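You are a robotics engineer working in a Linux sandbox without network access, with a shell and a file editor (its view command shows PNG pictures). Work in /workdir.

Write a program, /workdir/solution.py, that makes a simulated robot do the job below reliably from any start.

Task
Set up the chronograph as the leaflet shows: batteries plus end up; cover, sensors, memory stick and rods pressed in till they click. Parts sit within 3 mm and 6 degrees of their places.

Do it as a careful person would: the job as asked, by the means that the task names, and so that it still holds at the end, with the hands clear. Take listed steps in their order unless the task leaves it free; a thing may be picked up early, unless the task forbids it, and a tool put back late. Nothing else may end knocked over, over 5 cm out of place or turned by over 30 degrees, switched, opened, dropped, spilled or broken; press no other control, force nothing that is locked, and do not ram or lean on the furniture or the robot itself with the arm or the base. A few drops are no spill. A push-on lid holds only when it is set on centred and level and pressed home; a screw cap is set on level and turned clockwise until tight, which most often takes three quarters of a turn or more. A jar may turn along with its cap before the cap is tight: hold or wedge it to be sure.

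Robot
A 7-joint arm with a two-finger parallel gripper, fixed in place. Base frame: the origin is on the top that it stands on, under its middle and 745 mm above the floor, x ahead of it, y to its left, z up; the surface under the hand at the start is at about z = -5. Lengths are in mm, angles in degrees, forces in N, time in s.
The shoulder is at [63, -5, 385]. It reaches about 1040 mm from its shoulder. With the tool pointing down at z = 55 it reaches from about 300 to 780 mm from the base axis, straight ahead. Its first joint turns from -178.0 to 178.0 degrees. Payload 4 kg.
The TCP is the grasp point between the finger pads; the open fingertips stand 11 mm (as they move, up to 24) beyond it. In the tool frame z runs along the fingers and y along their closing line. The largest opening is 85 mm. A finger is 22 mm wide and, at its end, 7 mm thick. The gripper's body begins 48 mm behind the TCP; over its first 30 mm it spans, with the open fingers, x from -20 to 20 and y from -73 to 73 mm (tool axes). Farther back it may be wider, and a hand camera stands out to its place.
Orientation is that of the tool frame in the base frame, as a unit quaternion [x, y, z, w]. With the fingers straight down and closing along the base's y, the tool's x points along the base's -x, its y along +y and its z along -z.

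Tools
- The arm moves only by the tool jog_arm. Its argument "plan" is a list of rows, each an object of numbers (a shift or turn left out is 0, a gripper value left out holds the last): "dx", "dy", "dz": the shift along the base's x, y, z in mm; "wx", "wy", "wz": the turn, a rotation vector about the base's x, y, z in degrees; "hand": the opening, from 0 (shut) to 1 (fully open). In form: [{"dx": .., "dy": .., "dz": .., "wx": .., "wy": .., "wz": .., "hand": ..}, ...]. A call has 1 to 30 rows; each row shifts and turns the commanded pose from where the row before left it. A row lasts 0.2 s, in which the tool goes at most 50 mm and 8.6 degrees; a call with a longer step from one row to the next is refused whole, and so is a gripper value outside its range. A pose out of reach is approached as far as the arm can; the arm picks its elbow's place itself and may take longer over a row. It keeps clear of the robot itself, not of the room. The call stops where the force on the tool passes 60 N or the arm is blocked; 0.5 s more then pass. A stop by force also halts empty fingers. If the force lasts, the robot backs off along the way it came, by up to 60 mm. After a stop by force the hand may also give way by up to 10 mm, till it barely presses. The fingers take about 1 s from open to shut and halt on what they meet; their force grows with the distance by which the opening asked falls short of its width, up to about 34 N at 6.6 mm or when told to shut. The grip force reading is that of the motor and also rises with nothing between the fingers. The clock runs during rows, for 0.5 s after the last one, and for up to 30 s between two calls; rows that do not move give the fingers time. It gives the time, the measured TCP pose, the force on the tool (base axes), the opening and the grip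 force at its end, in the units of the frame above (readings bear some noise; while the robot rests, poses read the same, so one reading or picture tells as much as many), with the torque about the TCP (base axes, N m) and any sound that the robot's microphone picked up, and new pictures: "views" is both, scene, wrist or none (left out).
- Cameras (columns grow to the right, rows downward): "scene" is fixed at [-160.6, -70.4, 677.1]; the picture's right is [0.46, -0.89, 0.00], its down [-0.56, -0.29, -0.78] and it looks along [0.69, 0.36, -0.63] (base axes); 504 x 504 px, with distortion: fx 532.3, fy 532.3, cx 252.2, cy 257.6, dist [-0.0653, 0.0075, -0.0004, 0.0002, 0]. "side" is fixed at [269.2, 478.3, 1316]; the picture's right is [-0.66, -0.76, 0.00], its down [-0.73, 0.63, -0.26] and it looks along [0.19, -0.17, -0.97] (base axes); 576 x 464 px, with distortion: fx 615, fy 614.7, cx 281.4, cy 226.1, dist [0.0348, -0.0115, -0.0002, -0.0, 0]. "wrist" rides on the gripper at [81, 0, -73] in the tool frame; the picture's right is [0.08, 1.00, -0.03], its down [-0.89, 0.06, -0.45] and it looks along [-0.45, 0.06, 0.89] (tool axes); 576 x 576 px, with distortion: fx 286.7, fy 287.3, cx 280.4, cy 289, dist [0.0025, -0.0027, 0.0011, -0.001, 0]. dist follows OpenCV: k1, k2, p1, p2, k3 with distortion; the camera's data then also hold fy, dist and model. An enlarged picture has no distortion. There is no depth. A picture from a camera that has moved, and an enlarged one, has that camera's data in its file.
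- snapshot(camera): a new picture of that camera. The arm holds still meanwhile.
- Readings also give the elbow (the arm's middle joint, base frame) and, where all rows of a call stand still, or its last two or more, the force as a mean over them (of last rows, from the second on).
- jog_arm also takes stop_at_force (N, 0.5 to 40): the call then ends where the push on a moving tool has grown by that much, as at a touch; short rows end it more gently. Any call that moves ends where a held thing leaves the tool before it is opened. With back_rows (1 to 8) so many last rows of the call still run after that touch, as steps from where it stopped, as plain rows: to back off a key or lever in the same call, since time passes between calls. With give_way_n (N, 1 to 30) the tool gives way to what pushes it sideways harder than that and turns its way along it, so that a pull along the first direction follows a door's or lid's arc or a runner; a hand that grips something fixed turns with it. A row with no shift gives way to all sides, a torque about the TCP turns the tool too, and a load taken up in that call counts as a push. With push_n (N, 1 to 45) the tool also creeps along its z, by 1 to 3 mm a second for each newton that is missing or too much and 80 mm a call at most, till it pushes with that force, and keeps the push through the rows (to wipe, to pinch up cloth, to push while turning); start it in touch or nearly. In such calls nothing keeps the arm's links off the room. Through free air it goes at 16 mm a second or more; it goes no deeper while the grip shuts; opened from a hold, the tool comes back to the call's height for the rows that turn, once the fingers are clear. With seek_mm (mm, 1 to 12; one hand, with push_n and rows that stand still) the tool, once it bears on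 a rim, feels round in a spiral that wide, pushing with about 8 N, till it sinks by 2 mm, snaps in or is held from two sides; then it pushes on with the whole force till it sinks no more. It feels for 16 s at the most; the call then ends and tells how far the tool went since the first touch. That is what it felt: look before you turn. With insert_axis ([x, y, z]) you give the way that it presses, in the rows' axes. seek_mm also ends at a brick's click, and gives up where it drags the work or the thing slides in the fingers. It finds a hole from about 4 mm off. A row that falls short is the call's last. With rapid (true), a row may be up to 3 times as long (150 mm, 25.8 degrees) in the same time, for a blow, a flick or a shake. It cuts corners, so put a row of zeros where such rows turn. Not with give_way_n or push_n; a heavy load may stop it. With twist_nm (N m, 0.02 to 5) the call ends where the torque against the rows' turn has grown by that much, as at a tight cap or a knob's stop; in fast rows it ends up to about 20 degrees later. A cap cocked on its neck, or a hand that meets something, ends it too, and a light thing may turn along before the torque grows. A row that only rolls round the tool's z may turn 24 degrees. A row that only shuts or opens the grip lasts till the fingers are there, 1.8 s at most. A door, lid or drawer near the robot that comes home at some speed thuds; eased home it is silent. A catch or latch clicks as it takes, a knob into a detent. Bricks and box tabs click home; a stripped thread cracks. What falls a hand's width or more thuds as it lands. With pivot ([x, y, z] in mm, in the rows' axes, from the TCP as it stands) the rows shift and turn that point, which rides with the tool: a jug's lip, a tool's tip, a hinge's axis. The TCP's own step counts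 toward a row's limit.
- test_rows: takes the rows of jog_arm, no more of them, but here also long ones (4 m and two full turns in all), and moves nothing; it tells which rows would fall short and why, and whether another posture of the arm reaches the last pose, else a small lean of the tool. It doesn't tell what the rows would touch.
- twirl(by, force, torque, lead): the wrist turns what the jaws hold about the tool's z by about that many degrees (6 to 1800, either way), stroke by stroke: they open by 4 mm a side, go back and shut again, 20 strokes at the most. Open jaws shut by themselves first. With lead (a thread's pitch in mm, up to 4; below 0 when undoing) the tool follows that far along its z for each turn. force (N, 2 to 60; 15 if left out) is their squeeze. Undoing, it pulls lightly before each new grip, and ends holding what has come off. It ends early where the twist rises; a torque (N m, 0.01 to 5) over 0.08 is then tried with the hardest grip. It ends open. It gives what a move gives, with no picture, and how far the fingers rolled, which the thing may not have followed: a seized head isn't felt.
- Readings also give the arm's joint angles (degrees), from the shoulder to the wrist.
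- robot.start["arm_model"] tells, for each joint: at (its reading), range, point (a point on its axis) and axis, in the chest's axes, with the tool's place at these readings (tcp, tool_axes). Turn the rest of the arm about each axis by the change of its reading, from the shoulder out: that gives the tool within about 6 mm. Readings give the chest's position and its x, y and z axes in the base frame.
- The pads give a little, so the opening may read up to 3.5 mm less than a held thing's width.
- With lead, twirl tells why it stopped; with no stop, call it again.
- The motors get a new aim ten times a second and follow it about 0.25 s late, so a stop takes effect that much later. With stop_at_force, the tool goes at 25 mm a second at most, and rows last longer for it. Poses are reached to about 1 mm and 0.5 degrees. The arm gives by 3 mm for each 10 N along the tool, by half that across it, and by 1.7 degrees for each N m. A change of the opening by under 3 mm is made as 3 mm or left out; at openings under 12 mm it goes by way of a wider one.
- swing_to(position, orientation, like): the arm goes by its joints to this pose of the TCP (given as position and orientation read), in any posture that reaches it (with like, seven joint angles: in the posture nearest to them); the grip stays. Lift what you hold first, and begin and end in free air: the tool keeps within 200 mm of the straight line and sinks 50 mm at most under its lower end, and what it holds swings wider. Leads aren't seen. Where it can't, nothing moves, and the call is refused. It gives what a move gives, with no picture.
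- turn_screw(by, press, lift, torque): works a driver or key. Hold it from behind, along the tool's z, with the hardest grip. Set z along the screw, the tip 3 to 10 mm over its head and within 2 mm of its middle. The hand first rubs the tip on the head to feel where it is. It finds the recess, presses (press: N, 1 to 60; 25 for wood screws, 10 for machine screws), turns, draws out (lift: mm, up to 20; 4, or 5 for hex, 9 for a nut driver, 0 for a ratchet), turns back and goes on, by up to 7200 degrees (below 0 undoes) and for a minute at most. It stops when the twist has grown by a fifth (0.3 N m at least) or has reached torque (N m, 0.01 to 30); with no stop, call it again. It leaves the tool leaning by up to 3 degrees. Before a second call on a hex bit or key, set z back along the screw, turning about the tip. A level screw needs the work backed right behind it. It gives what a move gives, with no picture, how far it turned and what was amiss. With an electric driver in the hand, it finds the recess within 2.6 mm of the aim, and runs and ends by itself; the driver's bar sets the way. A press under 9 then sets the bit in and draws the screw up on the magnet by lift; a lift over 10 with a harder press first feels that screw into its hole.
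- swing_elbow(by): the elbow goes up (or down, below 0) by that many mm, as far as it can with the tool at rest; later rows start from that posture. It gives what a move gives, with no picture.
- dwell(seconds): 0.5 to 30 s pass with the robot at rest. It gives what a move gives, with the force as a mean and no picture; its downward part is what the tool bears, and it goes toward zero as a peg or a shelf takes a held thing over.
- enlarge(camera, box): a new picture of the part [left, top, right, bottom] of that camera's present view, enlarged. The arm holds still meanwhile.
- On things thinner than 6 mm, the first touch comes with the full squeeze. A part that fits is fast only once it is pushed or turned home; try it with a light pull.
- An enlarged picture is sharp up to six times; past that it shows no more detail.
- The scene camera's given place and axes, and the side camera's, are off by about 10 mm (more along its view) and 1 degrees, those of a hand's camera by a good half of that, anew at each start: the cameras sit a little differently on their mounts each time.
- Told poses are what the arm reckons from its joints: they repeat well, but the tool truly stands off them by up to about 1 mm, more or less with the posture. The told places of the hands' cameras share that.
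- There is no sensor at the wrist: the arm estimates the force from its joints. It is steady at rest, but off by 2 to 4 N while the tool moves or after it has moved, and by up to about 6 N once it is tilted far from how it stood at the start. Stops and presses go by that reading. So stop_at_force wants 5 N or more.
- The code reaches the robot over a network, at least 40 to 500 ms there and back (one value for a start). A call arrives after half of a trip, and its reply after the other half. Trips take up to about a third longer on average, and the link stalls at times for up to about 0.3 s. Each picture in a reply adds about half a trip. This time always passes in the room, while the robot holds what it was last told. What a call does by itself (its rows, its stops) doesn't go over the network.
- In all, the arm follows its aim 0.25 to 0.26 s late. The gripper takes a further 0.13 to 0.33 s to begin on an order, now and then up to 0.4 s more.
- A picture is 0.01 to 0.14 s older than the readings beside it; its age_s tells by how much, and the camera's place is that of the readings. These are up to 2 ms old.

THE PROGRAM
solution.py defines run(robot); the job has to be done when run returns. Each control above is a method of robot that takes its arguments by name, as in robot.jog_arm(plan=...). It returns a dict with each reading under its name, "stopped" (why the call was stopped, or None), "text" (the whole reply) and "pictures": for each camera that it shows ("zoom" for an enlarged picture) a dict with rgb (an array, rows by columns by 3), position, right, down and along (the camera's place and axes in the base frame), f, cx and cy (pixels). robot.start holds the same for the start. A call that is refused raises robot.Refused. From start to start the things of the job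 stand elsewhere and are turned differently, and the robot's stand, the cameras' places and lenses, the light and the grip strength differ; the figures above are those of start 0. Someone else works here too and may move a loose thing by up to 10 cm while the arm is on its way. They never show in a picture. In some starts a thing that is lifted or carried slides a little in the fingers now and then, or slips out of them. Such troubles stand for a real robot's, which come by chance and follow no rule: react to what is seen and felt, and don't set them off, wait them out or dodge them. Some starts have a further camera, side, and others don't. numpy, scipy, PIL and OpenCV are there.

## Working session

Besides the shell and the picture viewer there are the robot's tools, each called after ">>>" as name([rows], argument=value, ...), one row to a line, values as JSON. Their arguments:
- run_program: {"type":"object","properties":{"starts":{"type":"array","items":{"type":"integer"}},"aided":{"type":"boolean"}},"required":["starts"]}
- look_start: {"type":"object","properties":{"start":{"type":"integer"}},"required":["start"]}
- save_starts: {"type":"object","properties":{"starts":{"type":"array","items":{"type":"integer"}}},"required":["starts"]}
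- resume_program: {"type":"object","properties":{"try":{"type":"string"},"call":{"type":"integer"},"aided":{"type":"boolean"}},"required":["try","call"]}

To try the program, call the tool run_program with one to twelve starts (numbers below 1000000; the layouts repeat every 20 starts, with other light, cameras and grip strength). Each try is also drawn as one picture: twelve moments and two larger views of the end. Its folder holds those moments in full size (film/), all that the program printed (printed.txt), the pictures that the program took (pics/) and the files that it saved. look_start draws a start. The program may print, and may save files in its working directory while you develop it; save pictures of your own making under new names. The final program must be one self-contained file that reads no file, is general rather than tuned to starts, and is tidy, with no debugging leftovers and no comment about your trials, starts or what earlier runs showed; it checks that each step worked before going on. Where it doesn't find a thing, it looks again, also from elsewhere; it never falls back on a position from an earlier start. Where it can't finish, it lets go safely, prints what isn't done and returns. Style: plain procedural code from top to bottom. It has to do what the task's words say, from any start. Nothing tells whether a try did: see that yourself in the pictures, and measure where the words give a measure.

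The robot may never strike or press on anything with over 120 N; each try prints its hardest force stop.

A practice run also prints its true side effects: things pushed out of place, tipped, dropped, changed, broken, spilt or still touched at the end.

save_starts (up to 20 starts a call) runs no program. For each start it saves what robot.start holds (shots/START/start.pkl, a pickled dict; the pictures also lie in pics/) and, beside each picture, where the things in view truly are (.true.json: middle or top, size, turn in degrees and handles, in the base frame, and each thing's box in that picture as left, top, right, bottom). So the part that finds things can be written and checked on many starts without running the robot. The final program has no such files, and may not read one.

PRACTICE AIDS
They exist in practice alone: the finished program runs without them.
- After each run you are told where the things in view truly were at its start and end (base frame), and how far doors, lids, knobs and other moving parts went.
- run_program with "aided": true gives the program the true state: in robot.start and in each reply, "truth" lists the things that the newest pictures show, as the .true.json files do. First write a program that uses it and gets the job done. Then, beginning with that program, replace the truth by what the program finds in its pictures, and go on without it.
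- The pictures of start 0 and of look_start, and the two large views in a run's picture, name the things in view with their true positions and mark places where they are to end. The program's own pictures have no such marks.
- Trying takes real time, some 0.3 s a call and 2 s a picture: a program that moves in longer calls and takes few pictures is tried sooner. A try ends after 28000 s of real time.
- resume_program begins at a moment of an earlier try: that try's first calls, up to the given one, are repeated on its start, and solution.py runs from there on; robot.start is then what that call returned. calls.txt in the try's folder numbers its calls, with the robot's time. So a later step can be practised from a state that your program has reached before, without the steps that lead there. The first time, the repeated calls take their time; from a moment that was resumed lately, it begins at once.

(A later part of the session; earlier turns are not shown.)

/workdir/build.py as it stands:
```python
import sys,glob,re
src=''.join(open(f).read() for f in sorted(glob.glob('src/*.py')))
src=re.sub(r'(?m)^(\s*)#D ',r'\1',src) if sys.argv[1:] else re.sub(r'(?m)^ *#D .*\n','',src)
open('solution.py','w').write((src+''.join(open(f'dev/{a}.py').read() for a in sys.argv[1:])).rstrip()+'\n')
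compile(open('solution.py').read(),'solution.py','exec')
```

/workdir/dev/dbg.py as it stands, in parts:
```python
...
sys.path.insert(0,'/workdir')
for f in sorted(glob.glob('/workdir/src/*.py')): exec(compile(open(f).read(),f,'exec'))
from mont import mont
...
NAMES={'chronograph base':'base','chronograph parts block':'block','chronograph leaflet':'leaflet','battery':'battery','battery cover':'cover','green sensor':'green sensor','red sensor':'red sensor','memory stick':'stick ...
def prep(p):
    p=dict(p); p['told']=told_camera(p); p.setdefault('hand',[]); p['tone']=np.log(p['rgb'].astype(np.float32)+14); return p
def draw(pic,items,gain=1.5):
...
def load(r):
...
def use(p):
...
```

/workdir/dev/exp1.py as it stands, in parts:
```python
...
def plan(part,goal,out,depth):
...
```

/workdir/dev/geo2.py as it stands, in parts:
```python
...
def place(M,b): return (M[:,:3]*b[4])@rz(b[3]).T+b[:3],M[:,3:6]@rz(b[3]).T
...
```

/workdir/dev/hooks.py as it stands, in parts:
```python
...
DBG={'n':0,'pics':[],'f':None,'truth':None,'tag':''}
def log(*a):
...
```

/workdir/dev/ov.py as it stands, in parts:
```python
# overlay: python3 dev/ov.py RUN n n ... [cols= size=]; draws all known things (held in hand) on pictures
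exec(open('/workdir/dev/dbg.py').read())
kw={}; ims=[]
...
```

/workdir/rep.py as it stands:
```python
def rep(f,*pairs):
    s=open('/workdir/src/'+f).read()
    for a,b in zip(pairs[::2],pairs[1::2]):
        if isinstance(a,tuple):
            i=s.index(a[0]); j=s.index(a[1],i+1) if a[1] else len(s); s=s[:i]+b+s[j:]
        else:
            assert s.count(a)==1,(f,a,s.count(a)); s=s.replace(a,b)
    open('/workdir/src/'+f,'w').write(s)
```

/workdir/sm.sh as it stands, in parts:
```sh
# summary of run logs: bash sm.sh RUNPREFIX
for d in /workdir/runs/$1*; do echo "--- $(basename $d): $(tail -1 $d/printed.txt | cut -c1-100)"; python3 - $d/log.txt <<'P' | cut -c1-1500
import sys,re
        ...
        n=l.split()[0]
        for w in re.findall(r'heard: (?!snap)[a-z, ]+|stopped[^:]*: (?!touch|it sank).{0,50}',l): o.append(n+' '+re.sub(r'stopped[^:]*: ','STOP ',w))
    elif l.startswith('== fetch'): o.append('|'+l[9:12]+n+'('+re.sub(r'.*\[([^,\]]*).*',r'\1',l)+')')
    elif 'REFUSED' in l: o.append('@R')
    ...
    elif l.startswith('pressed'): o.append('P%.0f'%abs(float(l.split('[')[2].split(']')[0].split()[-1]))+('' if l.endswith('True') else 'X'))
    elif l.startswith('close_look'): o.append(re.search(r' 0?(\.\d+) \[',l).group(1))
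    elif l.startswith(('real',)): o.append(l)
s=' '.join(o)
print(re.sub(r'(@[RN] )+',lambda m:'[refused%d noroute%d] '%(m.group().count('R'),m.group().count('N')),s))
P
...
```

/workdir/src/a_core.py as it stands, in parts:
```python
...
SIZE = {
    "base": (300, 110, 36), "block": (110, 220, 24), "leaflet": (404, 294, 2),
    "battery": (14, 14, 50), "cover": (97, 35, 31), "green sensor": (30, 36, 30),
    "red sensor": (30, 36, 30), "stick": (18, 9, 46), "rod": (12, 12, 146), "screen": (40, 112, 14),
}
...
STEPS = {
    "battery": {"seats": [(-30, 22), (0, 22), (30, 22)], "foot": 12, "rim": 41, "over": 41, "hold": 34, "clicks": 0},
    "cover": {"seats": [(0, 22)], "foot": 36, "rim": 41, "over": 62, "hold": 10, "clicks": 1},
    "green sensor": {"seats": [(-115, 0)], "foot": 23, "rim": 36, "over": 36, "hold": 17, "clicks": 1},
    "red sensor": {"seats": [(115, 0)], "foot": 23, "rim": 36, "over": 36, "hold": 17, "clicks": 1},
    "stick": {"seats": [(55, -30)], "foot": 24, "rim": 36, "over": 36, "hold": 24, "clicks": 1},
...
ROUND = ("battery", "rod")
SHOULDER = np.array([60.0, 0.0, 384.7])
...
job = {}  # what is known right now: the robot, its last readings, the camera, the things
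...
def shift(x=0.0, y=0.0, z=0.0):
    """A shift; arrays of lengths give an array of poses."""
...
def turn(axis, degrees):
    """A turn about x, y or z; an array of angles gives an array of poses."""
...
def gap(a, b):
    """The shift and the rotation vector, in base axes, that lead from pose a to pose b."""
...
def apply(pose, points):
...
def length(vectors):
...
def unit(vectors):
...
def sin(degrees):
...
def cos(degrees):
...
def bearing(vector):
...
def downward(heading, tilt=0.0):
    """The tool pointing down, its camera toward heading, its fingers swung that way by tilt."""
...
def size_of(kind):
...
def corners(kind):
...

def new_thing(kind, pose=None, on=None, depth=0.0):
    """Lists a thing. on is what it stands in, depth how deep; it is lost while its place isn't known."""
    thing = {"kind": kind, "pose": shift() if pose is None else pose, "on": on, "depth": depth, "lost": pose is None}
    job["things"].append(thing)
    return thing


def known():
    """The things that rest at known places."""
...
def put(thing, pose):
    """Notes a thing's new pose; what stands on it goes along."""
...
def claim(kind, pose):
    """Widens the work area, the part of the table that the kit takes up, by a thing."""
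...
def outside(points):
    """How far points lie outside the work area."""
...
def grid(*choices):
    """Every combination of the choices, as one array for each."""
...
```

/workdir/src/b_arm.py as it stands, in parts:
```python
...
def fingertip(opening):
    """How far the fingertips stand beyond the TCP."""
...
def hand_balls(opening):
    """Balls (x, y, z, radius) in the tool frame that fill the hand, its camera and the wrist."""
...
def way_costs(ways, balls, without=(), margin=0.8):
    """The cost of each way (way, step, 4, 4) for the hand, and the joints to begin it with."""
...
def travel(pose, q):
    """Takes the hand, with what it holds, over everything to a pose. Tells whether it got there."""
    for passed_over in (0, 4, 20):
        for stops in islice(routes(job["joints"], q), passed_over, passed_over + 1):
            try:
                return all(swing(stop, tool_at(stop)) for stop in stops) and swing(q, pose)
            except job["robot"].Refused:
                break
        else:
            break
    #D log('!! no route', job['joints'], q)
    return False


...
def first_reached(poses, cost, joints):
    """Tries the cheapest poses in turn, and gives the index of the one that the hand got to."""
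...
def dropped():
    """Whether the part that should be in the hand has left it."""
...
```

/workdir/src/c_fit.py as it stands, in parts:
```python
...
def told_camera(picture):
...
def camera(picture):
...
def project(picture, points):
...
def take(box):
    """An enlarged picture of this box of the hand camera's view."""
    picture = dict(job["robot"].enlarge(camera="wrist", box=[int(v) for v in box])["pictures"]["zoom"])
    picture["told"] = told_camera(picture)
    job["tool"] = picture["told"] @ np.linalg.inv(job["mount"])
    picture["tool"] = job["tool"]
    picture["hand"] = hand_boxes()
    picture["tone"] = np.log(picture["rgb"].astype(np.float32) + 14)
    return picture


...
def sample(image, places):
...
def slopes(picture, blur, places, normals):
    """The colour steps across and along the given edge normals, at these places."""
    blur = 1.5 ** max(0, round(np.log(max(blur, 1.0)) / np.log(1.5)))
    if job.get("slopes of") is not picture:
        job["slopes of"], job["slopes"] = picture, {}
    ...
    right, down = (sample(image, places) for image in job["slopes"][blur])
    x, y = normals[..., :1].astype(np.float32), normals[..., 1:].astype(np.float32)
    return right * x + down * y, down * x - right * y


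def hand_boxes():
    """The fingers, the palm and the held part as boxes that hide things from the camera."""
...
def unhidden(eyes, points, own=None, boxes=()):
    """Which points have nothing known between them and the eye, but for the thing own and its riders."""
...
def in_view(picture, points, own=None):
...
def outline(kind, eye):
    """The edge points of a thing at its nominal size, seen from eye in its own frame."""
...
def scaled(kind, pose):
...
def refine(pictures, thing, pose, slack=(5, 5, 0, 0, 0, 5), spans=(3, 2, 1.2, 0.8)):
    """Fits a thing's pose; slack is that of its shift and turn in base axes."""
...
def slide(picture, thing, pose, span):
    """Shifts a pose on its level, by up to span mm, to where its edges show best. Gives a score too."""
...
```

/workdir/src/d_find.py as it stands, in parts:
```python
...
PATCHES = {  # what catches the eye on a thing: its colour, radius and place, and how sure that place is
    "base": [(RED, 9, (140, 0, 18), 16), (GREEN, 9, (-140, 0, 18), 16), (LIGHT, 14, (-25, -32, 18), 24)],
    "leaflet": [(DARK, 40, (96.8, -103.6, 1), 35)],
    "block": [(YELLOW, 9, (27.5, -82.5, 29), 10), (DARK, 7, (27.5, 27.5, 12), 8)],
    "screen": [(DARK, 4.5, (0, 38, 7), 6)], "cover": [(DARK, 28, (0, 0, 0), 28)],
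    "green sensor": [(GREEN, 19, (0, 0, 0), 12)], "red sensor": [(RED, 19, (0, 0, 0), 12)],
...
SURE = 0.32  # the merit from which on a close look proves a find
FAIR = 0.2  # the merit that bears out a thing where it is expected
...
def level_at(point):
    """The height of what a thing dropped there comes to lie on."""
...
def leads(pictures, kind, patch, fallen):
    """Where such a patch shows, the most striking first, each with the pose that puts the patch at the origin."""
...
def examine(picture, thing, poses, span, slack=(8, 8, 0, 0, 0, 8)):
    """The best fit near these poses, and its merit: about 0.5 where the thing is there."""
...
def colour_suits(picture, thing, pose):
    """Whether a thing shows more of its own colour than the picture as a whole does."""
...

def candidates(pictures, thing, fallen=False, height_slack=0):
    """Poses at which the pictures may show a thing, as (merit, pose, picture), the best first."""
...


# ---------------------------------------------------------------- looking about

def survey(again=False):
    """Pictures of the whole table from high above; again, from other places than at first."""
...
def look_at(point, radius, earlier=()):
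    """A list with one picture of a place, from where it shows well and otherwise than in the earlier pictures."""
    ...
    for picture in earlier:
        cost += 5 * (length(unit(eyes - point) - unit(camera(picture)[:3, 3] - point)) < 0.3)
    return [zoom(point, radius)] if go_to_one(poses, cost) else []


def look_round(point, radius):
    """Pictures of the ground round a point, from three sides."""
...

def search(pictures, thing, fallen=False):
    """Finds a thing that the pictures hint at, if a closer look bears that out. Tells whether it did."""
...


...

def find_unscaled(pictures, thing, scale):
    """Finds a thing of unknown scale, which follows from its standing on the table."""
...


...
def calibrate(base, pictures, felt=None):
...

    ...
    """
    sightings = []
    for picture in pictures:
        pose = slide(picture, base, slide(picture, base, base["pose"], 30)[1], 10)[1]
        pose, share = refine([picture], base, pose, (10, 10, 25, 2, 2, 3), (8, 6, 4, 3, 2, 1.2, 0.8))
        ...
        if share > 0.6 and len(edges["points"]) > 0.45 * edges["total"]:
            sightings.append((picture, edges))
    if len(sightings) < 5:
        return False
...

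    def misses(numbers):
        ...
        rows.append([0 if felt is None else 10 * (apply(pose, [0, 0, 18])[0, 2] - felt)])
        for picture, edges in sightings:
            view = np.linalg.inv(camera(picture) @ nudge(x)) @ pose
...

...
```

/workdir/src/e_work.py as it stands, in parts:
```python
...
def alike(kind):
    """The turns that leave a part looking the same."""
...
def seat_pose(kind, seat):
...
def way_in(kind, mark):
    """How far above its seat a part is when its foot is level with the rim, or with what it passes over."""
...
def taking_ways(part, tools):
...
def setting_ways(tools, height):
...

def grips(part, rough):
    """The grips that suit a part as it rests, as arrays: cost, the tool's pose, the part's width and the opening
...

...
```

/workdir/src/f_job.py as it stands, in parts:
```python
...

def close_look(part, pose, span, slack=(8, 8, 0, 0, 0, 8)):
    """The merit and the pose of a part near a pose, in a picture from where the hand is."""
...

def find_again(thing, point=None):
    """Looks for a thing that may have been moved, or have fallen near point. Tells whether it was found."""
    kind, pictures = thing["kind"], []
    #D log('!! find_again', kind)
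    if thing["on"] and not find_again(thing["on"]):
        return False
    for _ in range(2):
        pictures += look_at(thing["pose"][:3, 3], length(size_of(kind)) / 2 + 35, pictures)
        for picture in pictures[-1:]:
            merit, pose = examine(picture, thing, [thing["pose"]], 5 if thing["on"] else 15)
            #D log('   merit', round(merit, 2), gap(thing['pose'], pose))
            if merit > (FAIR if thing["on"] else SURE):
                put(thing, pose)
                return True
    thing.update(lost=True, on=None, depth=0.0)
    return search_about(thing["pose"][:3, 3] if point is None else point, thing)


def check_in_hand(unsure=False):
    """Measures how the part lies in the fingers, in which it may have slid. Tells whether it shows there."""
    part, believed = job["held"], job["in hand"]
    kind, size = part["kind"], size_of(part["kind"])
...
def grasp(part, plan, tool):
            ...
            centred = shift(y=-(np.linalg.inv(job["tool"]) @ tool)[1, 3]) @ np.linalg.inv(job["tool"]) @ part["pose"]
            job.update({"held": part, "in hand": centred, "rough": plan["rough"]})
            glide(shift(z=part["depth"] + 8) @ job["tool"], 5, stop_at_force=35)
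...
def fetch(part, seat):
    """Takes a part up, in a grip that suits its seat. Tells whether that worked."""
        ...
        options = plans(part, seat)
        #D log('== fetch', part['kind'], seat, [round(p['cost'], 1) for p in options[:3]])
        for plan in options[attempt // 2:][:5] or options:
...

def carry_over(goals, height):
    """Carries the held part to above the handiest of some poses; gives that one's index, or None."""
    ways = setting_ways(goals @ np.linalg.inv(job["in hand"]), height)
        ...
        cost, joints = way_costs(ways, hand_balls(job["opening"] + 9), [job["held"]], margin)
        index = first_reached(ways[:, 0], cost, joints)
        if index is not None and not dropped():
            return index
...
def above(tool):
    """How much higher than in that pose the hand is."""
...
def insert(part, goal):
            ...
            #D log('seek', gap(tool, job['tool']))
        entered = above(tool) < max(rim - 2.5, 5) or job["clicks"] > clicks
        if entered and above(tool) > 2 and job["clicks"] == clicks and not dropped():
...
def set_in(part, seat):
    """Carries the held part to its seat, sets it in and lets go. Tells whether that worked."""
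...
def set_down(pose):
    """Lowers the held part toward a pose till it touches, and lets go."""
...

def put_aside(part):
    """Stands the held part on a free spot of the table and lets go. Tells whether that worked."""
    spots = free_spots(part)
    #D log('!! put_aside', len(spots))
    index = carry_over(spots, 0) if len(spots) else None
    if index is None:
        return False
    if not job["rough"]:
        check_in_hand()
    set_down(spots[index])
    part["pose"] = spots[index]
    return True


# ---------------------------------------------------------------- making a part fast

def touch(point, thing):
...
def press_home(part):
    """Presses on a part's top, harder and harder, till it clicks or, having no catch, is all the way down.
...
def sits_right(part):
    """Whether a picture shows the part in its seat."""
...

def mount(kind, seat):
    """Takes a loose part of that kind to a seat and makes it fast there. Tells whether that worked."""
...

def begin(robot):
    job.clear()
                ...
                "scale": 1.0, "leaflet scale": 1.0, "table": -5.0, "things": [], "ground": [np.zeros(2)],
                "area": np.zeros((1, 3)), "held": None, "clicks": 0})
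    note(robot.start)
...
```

View /tmp/m.jpg

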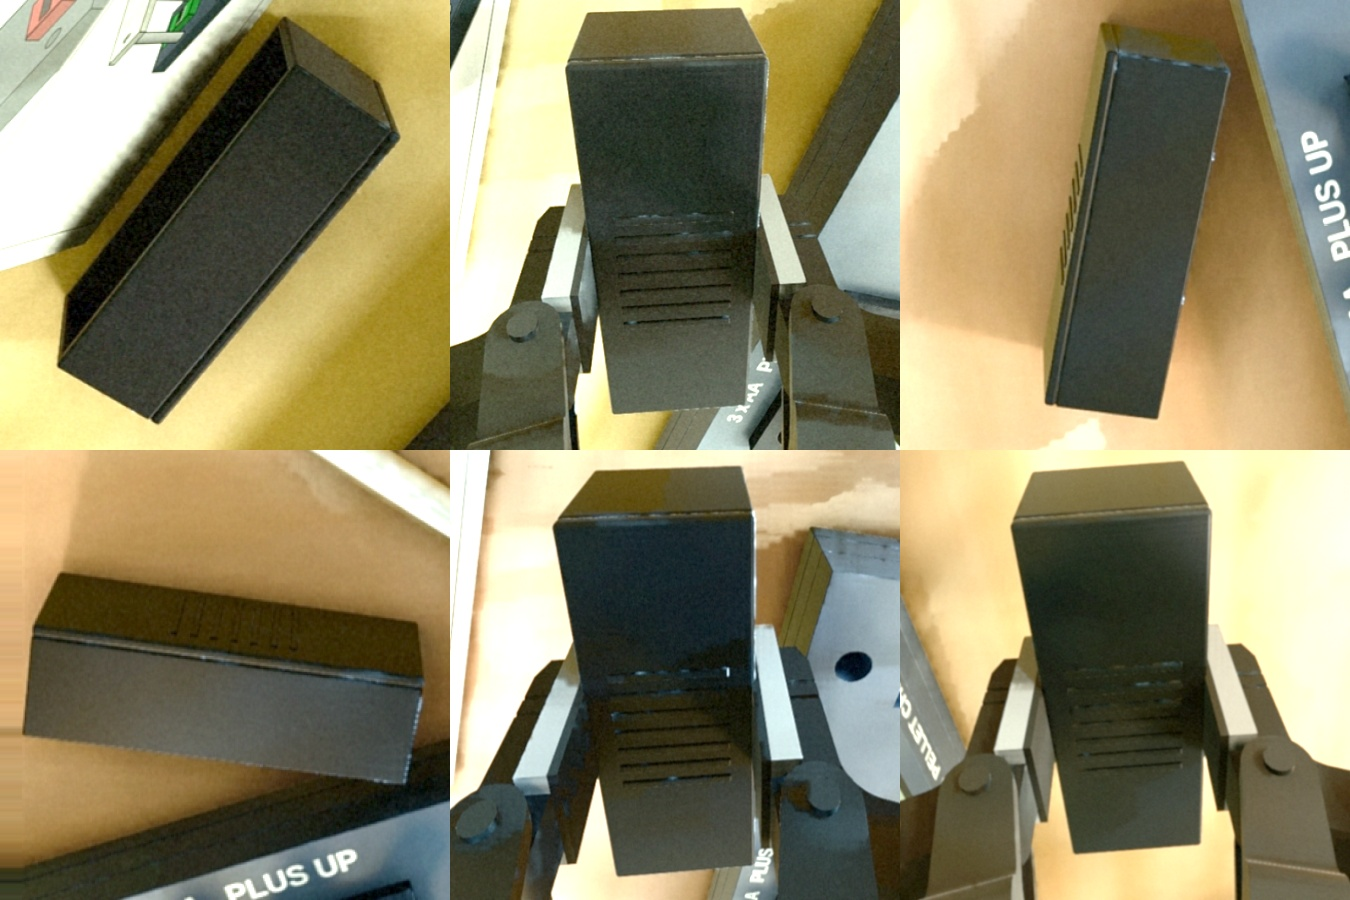

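```bash
cd /workdir && cp -r src /tmp/src_v19 && mkdir -p old && cp -r src old/src_v20 && python3 - <<'E'
from rep import rep
rep('c_fit.py',
('    if job.get("slopes of") is not picture:','    x, y = normals'),
'''    key, kept = (picture["number"], blur), job["slopes"]
    if key not in kept:
        if len(kept) > 24:
            del kept[next(iter(kept))]
        smooth = cv2.GaussianBlur(picture["tone"], (0, 0), blur)
        kept[key] = [cv2.Sobel(smooth, -1, *order, scale=blur / 3.2) for order in ((1, 0), (0, 1))]
    right, down = (sample(image, places) for image in kept[key])
''',
'''    picture["told"] = told_camera(picture)
    job["tool"] = picture["told"] @ np.linalg.inv(job["mount"])
    picture["tool"] = job["tool"]
    picture["hand"] = hand_boxes()
    picture["tone"] = np.log(picture["rgb"].astype(np.float32) + 14)
    return picture
''','''    job["tool"] = told_camera(picture) @ np.linalg.inv(job["mount"])
    job["pictures"] += 1
    picture.update(told=told_camera(picture), hand=hand_boxes(), number=job["pictures"],
                   tone=np.log(picture["rgb"].astype(np.float32) + 14))
    return picture
''')
rep('a_core.py','''def new_thing(''','''def foot(kind, pose):
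    """The height of a thing's lowest point."""
    rise, size = np.abs(pose[2, :3]), size_of(kind)
    return pose[2, 3] - (np.r_[length(rise[:2]), 0, rise[2]] if kind in ROUND else rise) @ size / 2


def new_thing(''')
rep('d_find.py',
('def candidates(','# ---------------------------------------------------------------- looking about'),
'''def sightings(pictures, thing, fallen=False, height_slack=0):
    """Poses at which the pictures may show a thing, as (merit, pose, picture), the best first."""
    kind, found = thing["kind"], []
    for patch in PATCHES[kind]:
        for picture, point, rest in leads(pictures, kind, patch, fallen):
            across = length((np.abs(rest[:3, :3]) @ size_of(kind))[:2])
            count = 1 if kind in ROUND and rest[2, 2] > 0.9 else int(np.clip(across / 2, 25, 75))
            poses = shift(*point) @ turn("z", np.arange(count) * 360 / count) @ rest
            merit, pose = examine(picture, thing, poses, patch[3], (8, 8, height_slack, 0, 0, 8))
            if merit > 0.08 and colour_suits(picture, thing, pose) and vacant(thing, pose):
                found.append((merit, pose, picture))
    return sorted(found, key=lambda one: -one[0] / (500 + outside(one[1][:3, 3])))


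def vacant(thing, pose, taken=()):
    """Whether a pose lies apart from those of the thing's like, and from the taken ones."""
    kind = thing["kind"]
    taken = list(taken) + [other["pose"] for other in known() if other["kind"] == kind and other is not thing]
    return all(length(gap(pose, other)[:3]) > (10 if kind in ROUND else 20) for other in taken)


def candidates(pictures, thing, fallen=False, height_slack=0):
    """The best sighting at each place."""
    kept = []
    for merit, pose, picture in sightings(pictures, thing, fallen, height_slack):
        if vacant(thing, pose, [one[1] for one in kept]):
            kept.append((merit, pose, picture))
    #D log('candidates', thing['kind'], len(pictures), [(round(m, 2), p[:3, 3].round().astype(int).tolist()) for m, p, _ in kept[:4]])
    return kept


def shade_of_top(pictures, thing, pose):
    """How light a thing's top face is in the pictures that show it; None if none does."""
    points = apply(scaled(thing["kind"], pose), [(x, 0, SIZE[thing["kind"]][2] / 2) for x in (-20, 0, 20)])
    tones = [sample(picture["tone"], project(picture, points)).mean() for picture in pictures
             if unit(camera(picture)[:3, 3] - points[1]) @ pose[:3, 2] > 0.2 and in_view(picture, points, thing).all()]
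    return np.mean(tones) if tones else None


def lie_of(pictures, part):
    """The merit and the pose of a part that pictures from several sides show, be it standing, lying or leaning."""
    kind, fits = part["kind"], [(0.0, 0.0, part["pose"])]
    guesses = [(pose, picture) for _, pose, picture in sightings(pictures, part, fallen=True)[:10]]
    for pose, picture in guesses + [(part["pose"], picture) for picture in pictures[:1]]:
        ray = camera(picture)[:3, 3] - pose[:3, 3]
        ray = ray / ray[2]
        raised = [shift(*ray * (job["table"] + z - foot(kind, pose))) @ pose for z in range(0, 75, 5)]
        free = max(raised, key=lambda one: sum(slide(picture, part, one, 3)[0] for picture in pictures))
        flat = shift(*ray * (level_at(free[:3, 3]) - foot(kind, free))) @ free
        for start, slack, odds in ((flat, (4, 4, 0, 0, 0, 4), 1.0), (free, (5, 5, 5, 20, 20, 8), 0.88)):
            fitted = refine(pictures, part, start, slack, (7, 5, 4, 3, 2, 2))[0]
            merit = np.mean([examine(picture, part, [fitted], 1.5, (1, 1, 0, 0, 0, 1))[0] for picture in pictures])
            detail = sum(len(outline(kind, apply(np.linalg.inv(fitted), camera(picture)[:3, 3])[0]))
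                         for picture in pictures)
            if vacant(part, fitted) and any(colour_suits(picture, part, fitted) for picture in pictures):
                fits.append((odds * merit * detail ** 0.4, merit, fitted))
    _, merit, pose = max(fits, key=lambda one: one[0])
    #D DBG['fits'] = fits
    if kind == "cover":  # its open side is the darker one, and is taken to face down if it doesn't show
        pose = max((pose, pose @ turn("x", 180)), key=lambda one: one[2, 2])
        shades = [shade_of_top(pictures, part, pose @ turn("x", angle)) for angle in (0, 180)]
        #D log('   shades', [shade_of_top(pictures, part, pose @ turn("x", angle)) for angle in (0, 180, 90, -90)])
        if None not in shades and shades[0] < shades[1]:
            pose = pose @ turn("x", 180)
    #D log('lie_of', kind, round(merit, 2), pose[:3, 3], 'up', pose[2, :3], 'foot', round(foot(kind, pose) - job['table'], 1))
    return merit, pose


''',
'''        cost += 5 * (length(unit(eyes - point) - unit(camera(picture)[:3, 3] - point)) < 0.3)
''','''        cost += 6 * np.maximum(0, 1 - length(unit(eyes - point) - unit(camera(picture)[:3, 3] - point)) / 0.9) ** 2
''',
('def search(pictures','def find_unscaled'),
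'''def pin_down(part, point):
    """Looks at a point from three sides, and notes how the part lies there. Tells whether it shows there."""
    pictures = []
    for _ in range(3):
        pictures += look_at(point, length(size_of(part["kind"])) / 2 + 40, pictures)
    merit, pose = lie_of(pictures, part)
    if merit > FAIR:
        put(part, pose)
        claim(part["kind"], pose)
        part["depth"] = max(0.0, level_at(pose[:3, 3]) - foot(part["kind"], pose))
    return merit > FAIR


def search(pictures, thing):
    """Finds an upright thing that the pictures hint at, if a closer look bears that out. Tells whether it did."""
    kind = thing["kind"]
    for hint, pose, _ in candidates(pictures, thing)[:3]:
        if hint > SURE:
            claim(kind, pose)
        close = []
        for _ in range(int(hint > 0.1) + int(hint > FAIR)):
            close += look_at(pose[:3, 3], length(size_of(kind)) / 2 + 35, close)
            for merit, found, _ in candidates(close[-1:], thing)[:1]:
                if merit > SURE:
                    put(thing, found)
                    claim(kind, found)
                    return True
    return False


def search_about(point, thing):
    """Looks for a thing round a point, then all over the table. A part may have fallen over."""
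    reach = length(size_of(thing["kind"])) / 2
    for look in (lambda: look_at(point, reach + 130), lambda: look_round(point, 280), lambda: survey(True), survey):
        if thing["kind"] not in STEPS:
            found = search(look(), thing)
        else:
            found = any(pin_down(thing, pose[:3, 3]) for _, pose, _ in candidates(look(), thing, fallen=True)[:3])
        if found:
            return True
    return False


''')
rep('e_work.py',
('def grips(part, rough)',None),
'''def resting_frame(part):
    """The turn of a part's frame that puts z on the face that is up now."""
    frames = alike(part["kind"])[:, None] @ np.array([shift(), turn("y", 90), turn("x", 90), turn("x", 180)])
    return max(frames.reshape(-1, 4, 4), key=lambda frame: round((part["pose"] @ frame)[2, 2], 6))


def righting_frames(part):
    """The turns of a part's frame that put z on a face to bring up next: its top if one grip can, else an end."""
    up = resting_frame(part)[:3, 2]
    if up[2] < -0.7 or abs(up[1]) > 0.7 and size_of(part["kind"])[0] > 70:
        return turn("y", np.array([90, -90]))
    return [shift()]


def grips(part, frame, rough):
    """The grips from the z side of a frame on a part, as arrays: cost, the tool's pose, the part's width and the
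    opening to come with. Rough grips are for tight places: they are shallow, off the middle or askew."""
    kind, pose = part["kind"], part["pose"] @ frame
    size, ends_up = np.abs(size_of(kind) @ frame[:3, :3]), frame[2, 2] > 0.9
    if kind in ROUND:
        size = np.where(np.abs(frame[2, :3]) > 0.9, size_of(kind)[2], size_of(kind)[0])
    sides = np.arange(0, 360, 15 if kind in ROUND and ends_up and not rough else 90)
    if rough:
        side, tilt, end, skew, lean, play = grid(sides, range(-40, 51, 10), (0, -1, 1), range(-42, 43, 14),
                                                 range(-24, 25, 12), (6,))
    else:
        side, tilt, end, skew, lean, play = grid(sides, range(-55, 56, 5), (0,) if kind in ROUND else (0, -1, 1),
                                                 (0,), (0,), (12, 6))
    width, long = np.where(side % 180 == 90, size[:2, None], size[1::-1, None])
    end = end * np.maximum(rough * np.minimum(long / 2 - 18, 35), 7)
    hold = STEPS[kind]["hold"] * job["scale"] if ends_up else 0
    if rough:
        hold = size[2] - (13 if kind in ROUND else 10) - width / 2 * abs(sin(lean))
    inset = np.minimum(7.0, (size[2] - hold) / 2)
    height = hold + inset * cos(tilt) + (3 if rough else 11) * abs(sin(tilt)) - size[2] / 2
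    standing = pose[2, 2] > 0.9
    spot = pose @ turn("z", side) @ shift(end, 0, height if rough or standing else size[2] / 7)
    tools = spot @ turn("z", skew) @ turn("x", lean) @ downward(0, tilt)
    opening = (width + 22 * abs(sin(skew))) / cos(skew) + 20 * abs(sin(lean)) + play
    lowest = (tools[:, 2, 3] + inset * tools[:, 2, 2] - 11 * abs(tools[:, 2, 0])
              - (opening / 2 + 7) * abs(tools[:, 2, 1]))
    too_low = np.maximum(0, foot(kind, part["pose"]) + 1.6 - lowest)
    tools = tools @ shift(z=inset - fingertip(np.minimum(width, 85)) + too_low / np.minimum(tools[:, 2, 2], -0.5))
    cost = abs(tilt) / 15 + (tilt / 25) ** 2 + np.sqrt(abs(end)) / 3 + (skew / 16) ** 2 + (lean / 10) ** 2 + 18 / play
    usable = ((abs(spot[:, 2, 1]) < (0.14 if kind in ROUND else 0.7)) & (tools[:, 2, 2] < -0.5) & (opening < 85)
              & ((lean == 0) | (too_low < 3)) & (standing * tilt > -41))
    return [values[usable] for values in (cost, tools, width, np.ceil(opening))]


def takings(part, frame, rough, margin=0.8):
    """The grips, their costs raised by those of the ways to them, and the joints to begin each with."""
    costs, tools, widths, openings = grips(part, frame, rough)
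    joints = np.zeros((len(costs), 7))
    for opening in np.unique(openings):
        these = openings == opening
        cost, joints[these] = way_costs(taking_ways(part, tools[these]), hand_balls(opening), [part], margin)
        costs[these] += cost
    return costs, tools, widths, openings, joints


def plans(part, seat):
    """Ways to take a part, the best first. Those that don't let it go straight to its seat count as dear."""
    kind, found, upright = part["kind"], [], part["pose"][2, 2] > 0.99
    for margin, rough in [(margin, rough) for margin in (0.8, -3) for rough in (False, True)[:1 + (not part["on"])]]:
        if any(plan["cost"] < 18 or margin < 0 or not upright for plan in found):
            break
        for frame in [resting_frame(part)] if rough else righting_frames(part):
            costs, tools, widths, openings, joints = takings(part, frame, rough, margin)
            eyes = (tools @ shift(z=-65) @ job["mount"])[:, :3, 3]
            costs += sum(~unhidden(eyes, corner[None], part) for corner in apply(part["pose"], corners(kind) / 2.5))
            setting, direct = {}, frame[2, 2] > 0.9 and not rough
            for i in np.argsort(costs):
                if not costs[i] < min([plan["cost"] for plan in found] + [np.inf]) + 1.5:
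                    break
                grip = np.linalg.inv(part["pose"]) @ tools[i]
                key = tuple(np.round(grip[2] if kind in ROUND else grip.ravel(), 2))
                if key not in setting and direct:
                    ways = setting_ways(seat_pose(kind, seat) @ alike(kind) @ grip, way_in(kind, "over"))
                    setting[key] = way_costs(ways, hand_balls(widths[i] + 9), [part])[0].min()
                found.append({"cost": costs[i] + min(setting.get(key, 15), 15), "tool": tools[i], "joints": joints[i],
                              "width": widths[i], "opening": openings[i], "rough": rough, "direct": direct,
                              "frames": [frame, resting_frame(part)]})
    return sorted(found, key=lambda plan: plan["cost"])


def free_spots(part, frame):
    """Poses of a part on the table, that frame's z up, within easy reach and with room all round; and what it
    would cost to right the part from each."""
    out, azimuth = grid(np.arange(290, 701, 15), np.arange(-100, 101, 2))
    spots = np.c_[SHOULDER[0] + out * cos(azimuth), out * sin(azimuth), 0 * out + job["table"]]
    rest, room = shift(z=-foot(part["kind"], frame.T)) @ frame.T, 150 - 2 * outside(spots)
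    for other in known():
        flat = shift(*other["pose"][:3, 3]) @ turn("z", bearing(other["pose"][:, 0]))
        half = np.abs(flat[:3, :3].T @ other["pose"][:3, :3]) @ size_of(other["kind"]) / 2
        beyond = (np.abs(apply(np.linalg.inv(flat), spots)) - half)[:, :2]
        room = np.minimum(room, length(np.maximum(beyond, 0)))
    room -= length(apply(rest, corners(part["kind"]))[:, :2]).max()
    cost = np.maximum(0, 50 - room) / 8 + np.abs(out - 480) / 150 + length(spots - part["pose"][:3, 3]) / 300
    best = []
    for index in np.argsort(cost + outside(spots) / 10):
        if room[index] > 6 and len(best) < 4 and all(length(spots[index] - spot) > 40 for spot in best):
            best.append(spots[index])
    poses = np.array([shift(*spot) @ turn("z", angle) @ rest for spot in best for angle in range(0, 360, 30)])
    later = np.zeros(len(poses))
    for index, pose in enumerate(poses if frame[2, 2] < 0.9 else ()):
        laid = dict(part, pose=pose, depth=0.0)
        later[index] = min(takings(laid, one, False)[0].min(initial=30) for one in righting_frames(laid))
    return poses, later


''')
rep('f_job.py',
('def find_again(','def check_in_hand'),
'''def find_again(thing, point=None):
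    """Looks for a thing that may have been moved, or have fallen near point. Tells whether it was found."""
    kind, pictures, loose = thing["kind"], [], thing["kind"] in STEPS and not thing["on"]
    #D log('!! find_again', kind)
    if thing["on"] and not find_again(thing["on"]):
        return False
    if loose and pin_down(thing, thing["pose"][:3, 3]):
        return True
    for _ in range(0 if loose else 2):
        pictures += look_at(thing["pose"][:3, 3], length(size_of(kind)) / 2 + 35, pictures)
        for picture in pictures[-1:]:
            merit, pose = examine(picture, thing, [thing["pose"]], 5 if thing["on"] else 15)
            #D log('   merit', round(merit, 2), gap(thing['pose'], pose))
            if merit > (FAIR if thing["on"] else SURE):
                put(thing, pose)
                return True
    thing.update(lost=True, on=None, depth=0.0)
    return search_about(thing["pose"][:3, 3] if point is None else point, thing)


''',
'''"in hand": centred, "rough": plan["rough"]})''','''"in hand": centred, "plan": plan})''',
'''def carry_over(goals, height):
    """Carries the held part to above the handiest of some poses; gives that one's index, or None."""''',
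'''def carry_over(goals, height, extra=0.0):
    """Carries the held part to above the handiest of some poses; gives that one's index, or None."""''',
'''        index = first_reached(ways[:, 0], cost, joints)
        if index is not None and not dropped():''','''        index = first_reached(ways[:, 0], cost + extra, joints)
        if index is not None and not dropped():''',
'''        entered = above(tool) < max(rim - 2.5, 5) or''','''        entered = -5 < above(tool) < max(rim - 2.5, 5) or''',
('def put_aside(part)','# ---------------------------------------------------------------- making a part fast'),
'''def put_aside(part):
    """Sets the held part on a free spot of the table, righted if the grip allows. Tells whether that worked."""
    for frame in job["plan"]["frames"]:
        spots, later = free_spots(part, frame)
        #D log('!! put_aside', len(spots), frame[:3, 2], later.min(initial=99))
        index = carry_over(spots, 0, later) if len(spots) else None
        if index is not None:
            if not job["plan"]["rough"]:
                check_in_hand()
            set_down(spots[index])
            part["pose"] = spots[index]
            return True
    return False


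''',
('def mount(kind, seat)','def begin('),
'''def bring(part, seat):
    """Gets a part into its seat, taking it anew as often as need be. Tells whether that worked."""
    kind = part["kind"]
    for _ in range(8):
        if not fetch(part, seat):
            return False
        if job["plan"]["direct"] and not dropped():
            check_in_hand()
            if set_in(part, seat):
                return True
        if not dropped() and not put_aside(part) and not dropped():
            return False
        #D log('!! dropped' if dropped() else 'aside')
        job["held"] = None
        if not find_again(part, np.r_[job["tool"][:2, 3], job["table"]]):
            return False
        for goal in seat_pose(kind, seat) @ alike(kind):
            if np.all(np.abs(gap(goal, part["pose"])) < (4, 4, 7, 5, 5, 8)):
                part.update(pose=goal, on=job["base"], depth=way_in(kind, "over"))
                return True
    return False


def mount(kind, seat):
    """Takes a loose part of that kind to a seat and makes it fast there. Tells whether that worked."""
    loose = [part for part in job["things"] if part["kind"] == kind and part["on"] is not job["base"]]
    part = max(loose, key=lambda part: abs(length(part["pose"][:2, 3] - SHOULDER[:2]) - 450))
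    clicks = job["clicks"]
    for _ in range(3):
        if not bring(part, seat):
            return False
        home = job["clicks"] > clicks or press_home(part) or press_home(part)
        if home and (STEPS[kind]["clicks"] or sits_right(part)):
            #D log('SEATED', kind)
            return True
        #D log('!! NOT SEATED', kind, home)
    return False


''',
'''"held": None, "clicks": 0})''','''"held": None, "clicks": 0, "pictures": 0, "slopes": {}})''')
rep('d_find.py','''    sightings = []
    for picture in pictures:
        pose = slide''','''    seen = []
    for picture in pictures:
        pose = slide''','sightings.append((picture, edges))','seen.append((picture, edges))','len(sightings) < 5','len(seen) < 5','for picture, edges in sightings:','for picture, edges in seen:')
s=open('dev/dbg.py').read()
s=s.replace("p=dict(p); p['told']=","p=dict(p); _N[0]+=1; p['number']=_N[0]; job.setdefault('slopes',{}); p['told']=").replace("def prep(p):","_N=[0]; DBG={}\ndef log(*a): DBG.get('v') and print(*a)\ndef prep(p):")
s=s.replace("exec(compile(open(f).read(),f,'exec'))","exec(compile(open(f).read().replace('#D ',''),f,'exec'))")
open('dev/dbg.py','w').write(s)
E
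grep -h -A1 -E 'stop_at_force=7' runs/01[79]*/log.txt | grep '^touch' | sed 's/[][]/ /g' | awk '{print $4}' | sort -n | head -5 | tr '\n' ' '
cat > dev/t_fall.py <<'E'
# plans for fallen parts from logged states: RUN n kind ...
exec(open('/workdir/dev/dbg.py').read())
import time
for a in sys.argv[1:]:
    if ':' not in a: L=load(a); continue
    n,kind=a.split(':'); p=use(L[min(k for k in L if k>=int(n))])
    for part in [t for t in job['things'] if kind in t['kind'] and t['pose'][2,2]<.99]:
        seat=STEPS[part['kind']]['seats'][0]
        for step in range(4):
            t=time.time(); P=plans(part,seat)
            print(n,kind,part['pose'][:3,3].round(),'up',part['pose'][2,:3],len(P),[(round(float(q['cost']),1),'R' if q['rough'] else 'D' if q['direct'] else 'T',q['tool'][2,:3].round(2).tolist(),int(q['width'])) for q in P[:1]],'%.1fs'%(time.time()-t))
            if not P or P[0]['direct'] and P[0]['cost']<19: break
            job['held']=part; job['in hand']=np.linalg.inv(P[0]['tool'])@part['pose']; job['opening']=P[0]['width']
            t=time.time(); S,later=free_spots(part,P[0]['frames'][0])
            c=way_costs(setting_ways(S@np.linalg.inv(job['in hand']),0),hand_balls(job['opening']+9),[part])[0]
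            i=np.argmin(c+later); print('   aside',len(S),np.isfinite(c).sum(),c[i].round(1),later[i].round(1),'%.1fs'%(time.time()-t))
            part['pose']=S[i]; job['held']=None
E
python3 dev/t_fall.py 020_start32 90:battery 197:cover 020_start33 215:cover 375:stick 441:rod
```

```text
-3.72 -1.05 -0.76 -0.74 -0.46 90 battery [660. 371.   0.] up [-1.  0.  0.] 38 [(21.3, 'R', [-0.0, 0.0, -1.0], 14)] 0.4s
   aside 48 45 0.1 6.1 0.9s
90 battery [545.   0.   0.] up [-1.  0.  0.] 3 [(6.3, 'D', [0.82, 0.0, -0.57], 14)] 0.1s
197 cover [288. 413.  11.] up [0. 1. 0.] 747 [(19.8, 'R', [0.0, 0.0, -1.0], 32)] 1.8s
   aside 48 48 0.1 6.2 4.0s
197 cover [530.   0.  11.] up [0. 1. 0.] 44 [(21.2, 'T', [0.82, -0.0, -0.57], 32)] 0.1s
   aside 48 30 0.2 6.0 2.0s
197 cover [500.   0.  43.] up [1. 0. 0.] 16 [(6.9, 'D', [0.82, 0.0, -0.57], 36)] 0.1s
215 cover [112. 403.  13.] up [0. 1. 0.] 12 [(27.2, 'T', [-0.57, 0.0, -0.82], 29)] 0.1s
   aside 48 15 0.7 7.6 2.0s
215 cover [104. 423.  43.] up [-1.  0.  0.] 10 [(8.1, 'D', [0.82, -0.0, -0.57], 33)] 0.1s
375 stick [226. 296.  35.] up [0. 1. 0.] 2 [(16.6, 'D', [0.64, -0.0, -0.77], 17)] 0.1s
441 rod [165. 441.   2.] up [-1.  0.  0.] 196 [(18.2, 'R', [0.0, 0.0, -1.0], 11)] 0.4s
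   aside 48 48 0.2 6.3 0.7s
441 rod [626. 252.   2.] up [-1.  0.  0.] 3 [(6.5, 'D', [0.82, 0.0, -0.57], 11)] 0.1s
```

```bash
cd /workdir && python3 - <<'E'
from rep import rep
rep('e_work.py','''    cost = abs(tilt) / 15 + (tilt / 25) ** 2 + np.sqrt''','''    slant = np.maximum(abs(tilt), np.degrees(np.arcsin(np.minimum(abs(tools[:, 2, 0]), 1))))
    cost = slant / 15 + (slant / 25) ** 2 + np.sqrt''')
E
python3 build.py hooks drop
```

```text
(no output)
```

>>> run_program(starts=[32,33], aided=true)

```text
start 32: the program ran to its end; ended at 1955 s after 1007 calls; force stops 0; side effects: none; picture: runs/021_start32/film.png
truly, at the start (base frame, mm): chronograph base middle [256.0, 266.0, 14.0], turned -8.0 degrees; battery middle [351.0, 152.0, 19.0], turned 54.0 degrees; battery middle [546.0, 353.0, 19.0], turned -149.0 degrees; battery middle [771.0, 279.0, 19.0], turned 47.0 degrees; light screen middle [450.0, 239.0, 0.0], turned -7.0 degrees; light screen middle [526.0, 242.0, 0.0], turned -9.0 degrees; green sensor middle [723.0, -10.0, 8.0], turned -12.0 degrees; red sensor middle [670.0, 28.0, 8.0], turned -85.0 degrees; battery cover middle [353.0, 366.0, 9.0], turned -169.0 degrees; memory stick middle [684.0, 112.0, 29.0], turned -175.0 degrees; screen rod middle [626.0, 107.0, 73.0], turned -124.0 degrees; screen rod middle [621.0, 164.0, 73.0], turned -52.0 degrees; screen rod middle [616.0, 221.0, 73.0], turned 169.0 degrees; screen rod middle [611.0, 278.0, 73.0], turned 59.0 degrees; blind slat middle [837.0, -270.0, 383.0], turned to 0.0 degrees (shut -2.0, open 82.0)
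truly, at the end (base frame, mm): 
truly, parts that move: blind slat turns from -2 (shut) to 82 (open) degrees: 0 at the start, 0 to 0 on the way, 0 at the end
failed cover
The chronograph is set up.

start 33: the program ran to its end; ended at 2673 s after 1058 calls; force stops 0; side effects: none; picture: runs/021_start33/film.png
truly, at the start (base frame, mm): chronograph base middle [121.0, 307.0, 16.0], turned 16.0 degrees; battery middle [476.0, 471.0, 21.0], turned -149.0 degrees; battery middle [642.0, 477.0, 21.0], turned 17.0 degrees; battery middle [697.0, 178.0, 21.0], turned 96.0 degrees; light screen middle [343.0, 287.0, 3.0], turned 4.0 degrees; light screen middle [304.0, 414.0, 3.0], turned -175.0 degrees; green sensor middle [542.0, 548.0, 11.0], turned 174.0 degrees; red sensor middle [672.0, 248.0, 11.0], turned 44.0 degrees; battery cover middle [216.0, 435.0, 11.0], turned -152.0 degrees; memory stick middle [475.0, 229.0, 30.0], turned -174.0 degrees; screen rod middle [422.0, 223.0, 71.0], turned -31.0 degrees; screen rod middle [416.0, 276.0, 71.0], turned 74.0 degrees; screen rod middle [411.0, 329.0, 71.0], turned 124.0 degrees; screen rod middle [406.0, 382.0, 71.0], turned -100.0 degrees; chronograph leaflet middle [254.0, 607.0, 125.0], turned 11.0 degrees; chronograph parts block middle [441.0, 305.0, 8.0], turned 6.0 degrees
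truly, at the end (base frame, mm): chronograph base middle [121.0, 307.0, 16.0], turned 16.0 degrees; battery middle [143.0, 336.0, 32.0], turned 95.0 degrees; battery middle [88.0, 320.0, 32.0], turned 63.0 degrees; battery middle [116.0, 328.0, 32.0], turned 98.0 degrees; light screen middle [15.0, 277.0, 140.0], turned 16.0 degrees; light screen middle [228.0, 339.0, 140.0], turned -164.0 degrees; green sensor middle [15.0, 276.0, 33.0], turned 17.0 degrees; red sensor middle [227.0, 339.0, 33.0], turned 16.0 degrees; battery cover middle [115.0, 328.0, 46.0], turned 17.0 degrees; memory stick middle [180.0, 295.0, 43.0], turned -163.0 degrees; screen rod middle [217.0, 374.0, 79.0], turned 12.0 degrees; screen rod middle [238.0, 303.0, 79.0], turned 78.0 degrees; screen rod middle [4.0, 311.0, 79.0], turned 132.0 degrees; screen rod middle [25.0, 241.0, 79.0], turned 139.0 degrees; reducer ring middle [-85.0, 337.0, 6.0], turned -106.0 degrees; red paddle middle [-36.0, 187.0, 1.0], turned 49.0 degrees
truly, parts that move: blind slat turns from -2 (shut) to 82 (open) degrees: 0 at the start, 0 to 0 on the way, 0 at the end
The chronograph is set up.
```

```bash
cd /workdir; cat > sd.sh <<'E'
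# summary of recoveries: bash sd.sh RUNPREFIX
for d in /workdir/runs/$1*; do echo "--- $(basename $d): $(tail -1 $d/printed.txt | cut -c1-100)"; python3 - $d/log.txt <<'P' | cut -c1-${2:-900}
import sys,re
o=[[]];n=''
for l in open(sys.argv[1]):
    l=re.sub(r' +',' ',l.rstrip()) if not l.startswith('  #') else l; a=o[-1].append
    if l.startswith('  #'):
        n=l.split()[0]
        for w in re.findall(r'heard: (?!snap|thud)[a-z, ]+|stopped[^:]*: (?!touch|it sank).{0,30}',l): a(n+' '+re.sub(r'stopped[^:]*: ','STOP ',w))
    elif l.startswith('== fetch'): a('|'+l[9:12]+n+'('+re.sub(r'.*\[([^,\]]*).*',r'\1',l)+')')
    elif 'REFUSED' in l: a('@R')
    elif l.startswith('!! no route'): a('@N')
    elif l.startswith('!! find_again') or l.startswith('!! dropped'): pass
    elif l.startswith('!!'):
        a('!'+re.sub(r'\.\d+','',l.strip()[3:])[:28 if 'DROP' in l else 12])
        if 'MOUNT' in l: o.append([])
    elif l.startswith('lie_of'):
        m=re.search(r' (0\.\d+) .*up \[(.*)\] foot (.*)',l); a('L%s%s'%(n,m[1][1:])+(' up(%s)f%.0f'%(','.join('%.1f'%float(v) for v in m[2].split()).replace('0.0','0').replace('1.0','1').replace('-0,','0,'),float(m[3])) if float(m[1])>.15 else ''))
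    elif l.startswith('seek'): a('s')
    elif l.startswith('SEATED'): a('OK'); o.append([])
    elif l.startswith('pressed'): a('P%.0f'%abs(float(l.split('[')[2].split(']')[0].split()[-1]))+('' if l.endswith('True') else 'X'))
    elif l.startswith('close_look'): a(re.search(r' 0?(\.\d+) \[',l).group(1))
    elif l.startswith(('real',)): a(l)
short=[]
for s in map(' '.join,o):
    s=re.sub(r'(@[RN] )+',lambda m:'[ref%d nor%d] '%(m.group().count('R'),m.group().count('N')),s)
    if '!' in s or 'L#' in s or 'STOP' in s or s.count('|')>1: print(s)
    else: short.append(re.sub(r'#\d+| OK','',s))
print(' '.join(short))
P
done
E
bash sd.sh 021
```

```text
--- 021_start32: The chronograph is set up.
|bat#63(2.7) .36 !DROP battery [683 344 67] L#83.0 L#91.48 up(-1,0,0)f0 |bat#91(18.1) .35 !put_aside 48 L#114.39 up(-1,0,0)f0 |bat#114(8.4) .35 P1 .51 OK
|bat#179(1.8) .49 !DROP battery [350 156 69 ] L#198.38 up(-1,0,0)f0 |bat#198(14.0) .33 [ref3 nor1] P0 .51 OK
|cov#234(2.0) .64 !DROP cover [294 321 99] L#253.53 up(0,0,1)f0 |cov#253(7.8) .64 !insert faile !insert faile !insert faile !insert faile !put_aside 48 L#317.68 up(0,0,1)f0 |cov#317(2.0) .68 !insert faile !insert faile !insert faile !insert faile !put_aside 48 L#379.67 up(0,0,1)f0 |cov#379(2.0) .64 !insert faile !insert faile !insert faile !insert faile !put_aside 48 L#442.68 up(0,0,1)f0 |cov#442(2.0) .69 !insert faile !insert faile !insert faile !insert faile !put_aside 48 L#504.69 up(0,0,1)f0 |cov#504(2.0) .66 !insert faile !insert faile !insert faile !insert faile !put_aside 48 L#566.68 up(0,0,1)f0 |cov#566(2.0) .68 !insert faile !insert faile !insert faile !insert faile !put_aside 48 L#629.67 up(0,0,1)f0 |cov#629(2.0) .68 !insert faile !insert faile !insert faile !insert faile !put_aside 48 L#692.68 up(0,0,1)f0 !MOUNT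 FAILED
|red#729(1.7) .59 !DROP red sensor [677 28 104] L#750.51 up(0,0,1)f0 |red#750(1.7) .55 P16 OK
|bat(1.8) .47 P0 .54 |gre(2.6) .51 P34 |sti(2.6) .48 |rod(2.4) .37 P22 |rod(1.9) .4 P16 |rod(1.7) .39 P15 |rod(1.6) .39 s P19 |scr(1.8) .68 P1 .57 |scr(7.2) .68 P1 .51 real 1341 cpu 104
--- 021_start33: The chronograph is set up.
|bat#127(2.0) .42 !DROP battery [149 343 106] L#146.0 L#154.44 up(-1,0,-0.1)f34 |bat#154(12.7) .36 P2 .47 OK
|cov#188(2.1) .5 !DROP cover [122 339 113] L#207.13 L#215.63 up(0,1,0)f0 |cov#215(26.6) .64 !put_aside 48 L#240.56 up(-1,0,0)f-0 |cov#240(9.2) .68 s OK
|sti#338(3.1) .58 !DROP stick [466 239 230] L#367.55 up(0,1,0)f23 |sti#367(20.1) .62 !grasp failed L#384.5 up(0,1,0)f23 |sti#384(11.3) .64 !grasp failed L#403.56 up(0,1,0)f23 |sti#403(11.3) .62 #419 STOP the held thing left the tool L#425.1 L#433.58 up(0,1,0)f35 |sti#433(19.8) .58 !put_aside 48 L#454.43 up(0,1,0)f0 |sti#454(10.8) .58 #462 STOP the held thing left the tool !grasp failed L#474.41 up(0,1,0)f0 |sti#474(13.7) .59 s P4 OK
|rod#506(3.4) .4 !DROP rod [243 401 159] L#534.24 up(-1,0,0)f0 |rod#534(20.1) .1 L#543.3 up(-1,0,0)f0 |rod#543(20.1) .08 L#552.29 up(-1,0,0)f0 |rod#552(20.1) .0 L#561.3 up(-1,0,0)f0 |rod#561(20.1) .0 L#570.32 up(-1,0,0)f0 |rod#570(20.1) .24 !put_aside 48 L#591.29 up(-1,0,0)f0 |rod#591(8.1) .41 P21 OK
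|rod#628(2.4) .02 L#646.16 up(-1,0,0)f35 L#652.36 up(-0.1,0,1)f5 |rod#652(2.5) .35 !DROP rod [173 385 169] L#671.1 L#679.29 up(-1,0,0)f0 |rod#679(19.4) .45 !put_aside 48 L#700.25 up(-1,0,0)f0 |rod#700(8.4) .42 P25 OK
|rod#737(1.7) .43 !DROP rod [289 307 146] L#765.1 L#771.2 up(0,0,1)f0 |rod#771(1.7) .32 L#780.4 up(0,0,1)f0 |rod#780(1.7) .3 P25 OK
|rod#813(1.7) .21 !DROP rod [426 237 141] L#840.24 up(-1,0,-0)f69 |rod#840(15.8) .16 L#851.26 up(-1,0,-0.1)f14 |rod#851(18.4) .02 L#860.16 up(-1,0,0)f0 L#868.08 L#874.16 up(-1,0,0)f0 L#880.12 L#904.11 L#910.1 L#916.1 L#950.26 up(-1,0,0)f0 |rod#950(8.3) .56 s P24 OK
[ref0 nor1] |bat(2.4) .37 P2 .47 |bat(1.9) .45 P0 .46 |gre(3.3) .61 P23 |red(1.7) .5 P33 |scr(2.5) .62 P1 .56 |scr(1.7) .59 P0 .45 real 1806 cpu 254
```

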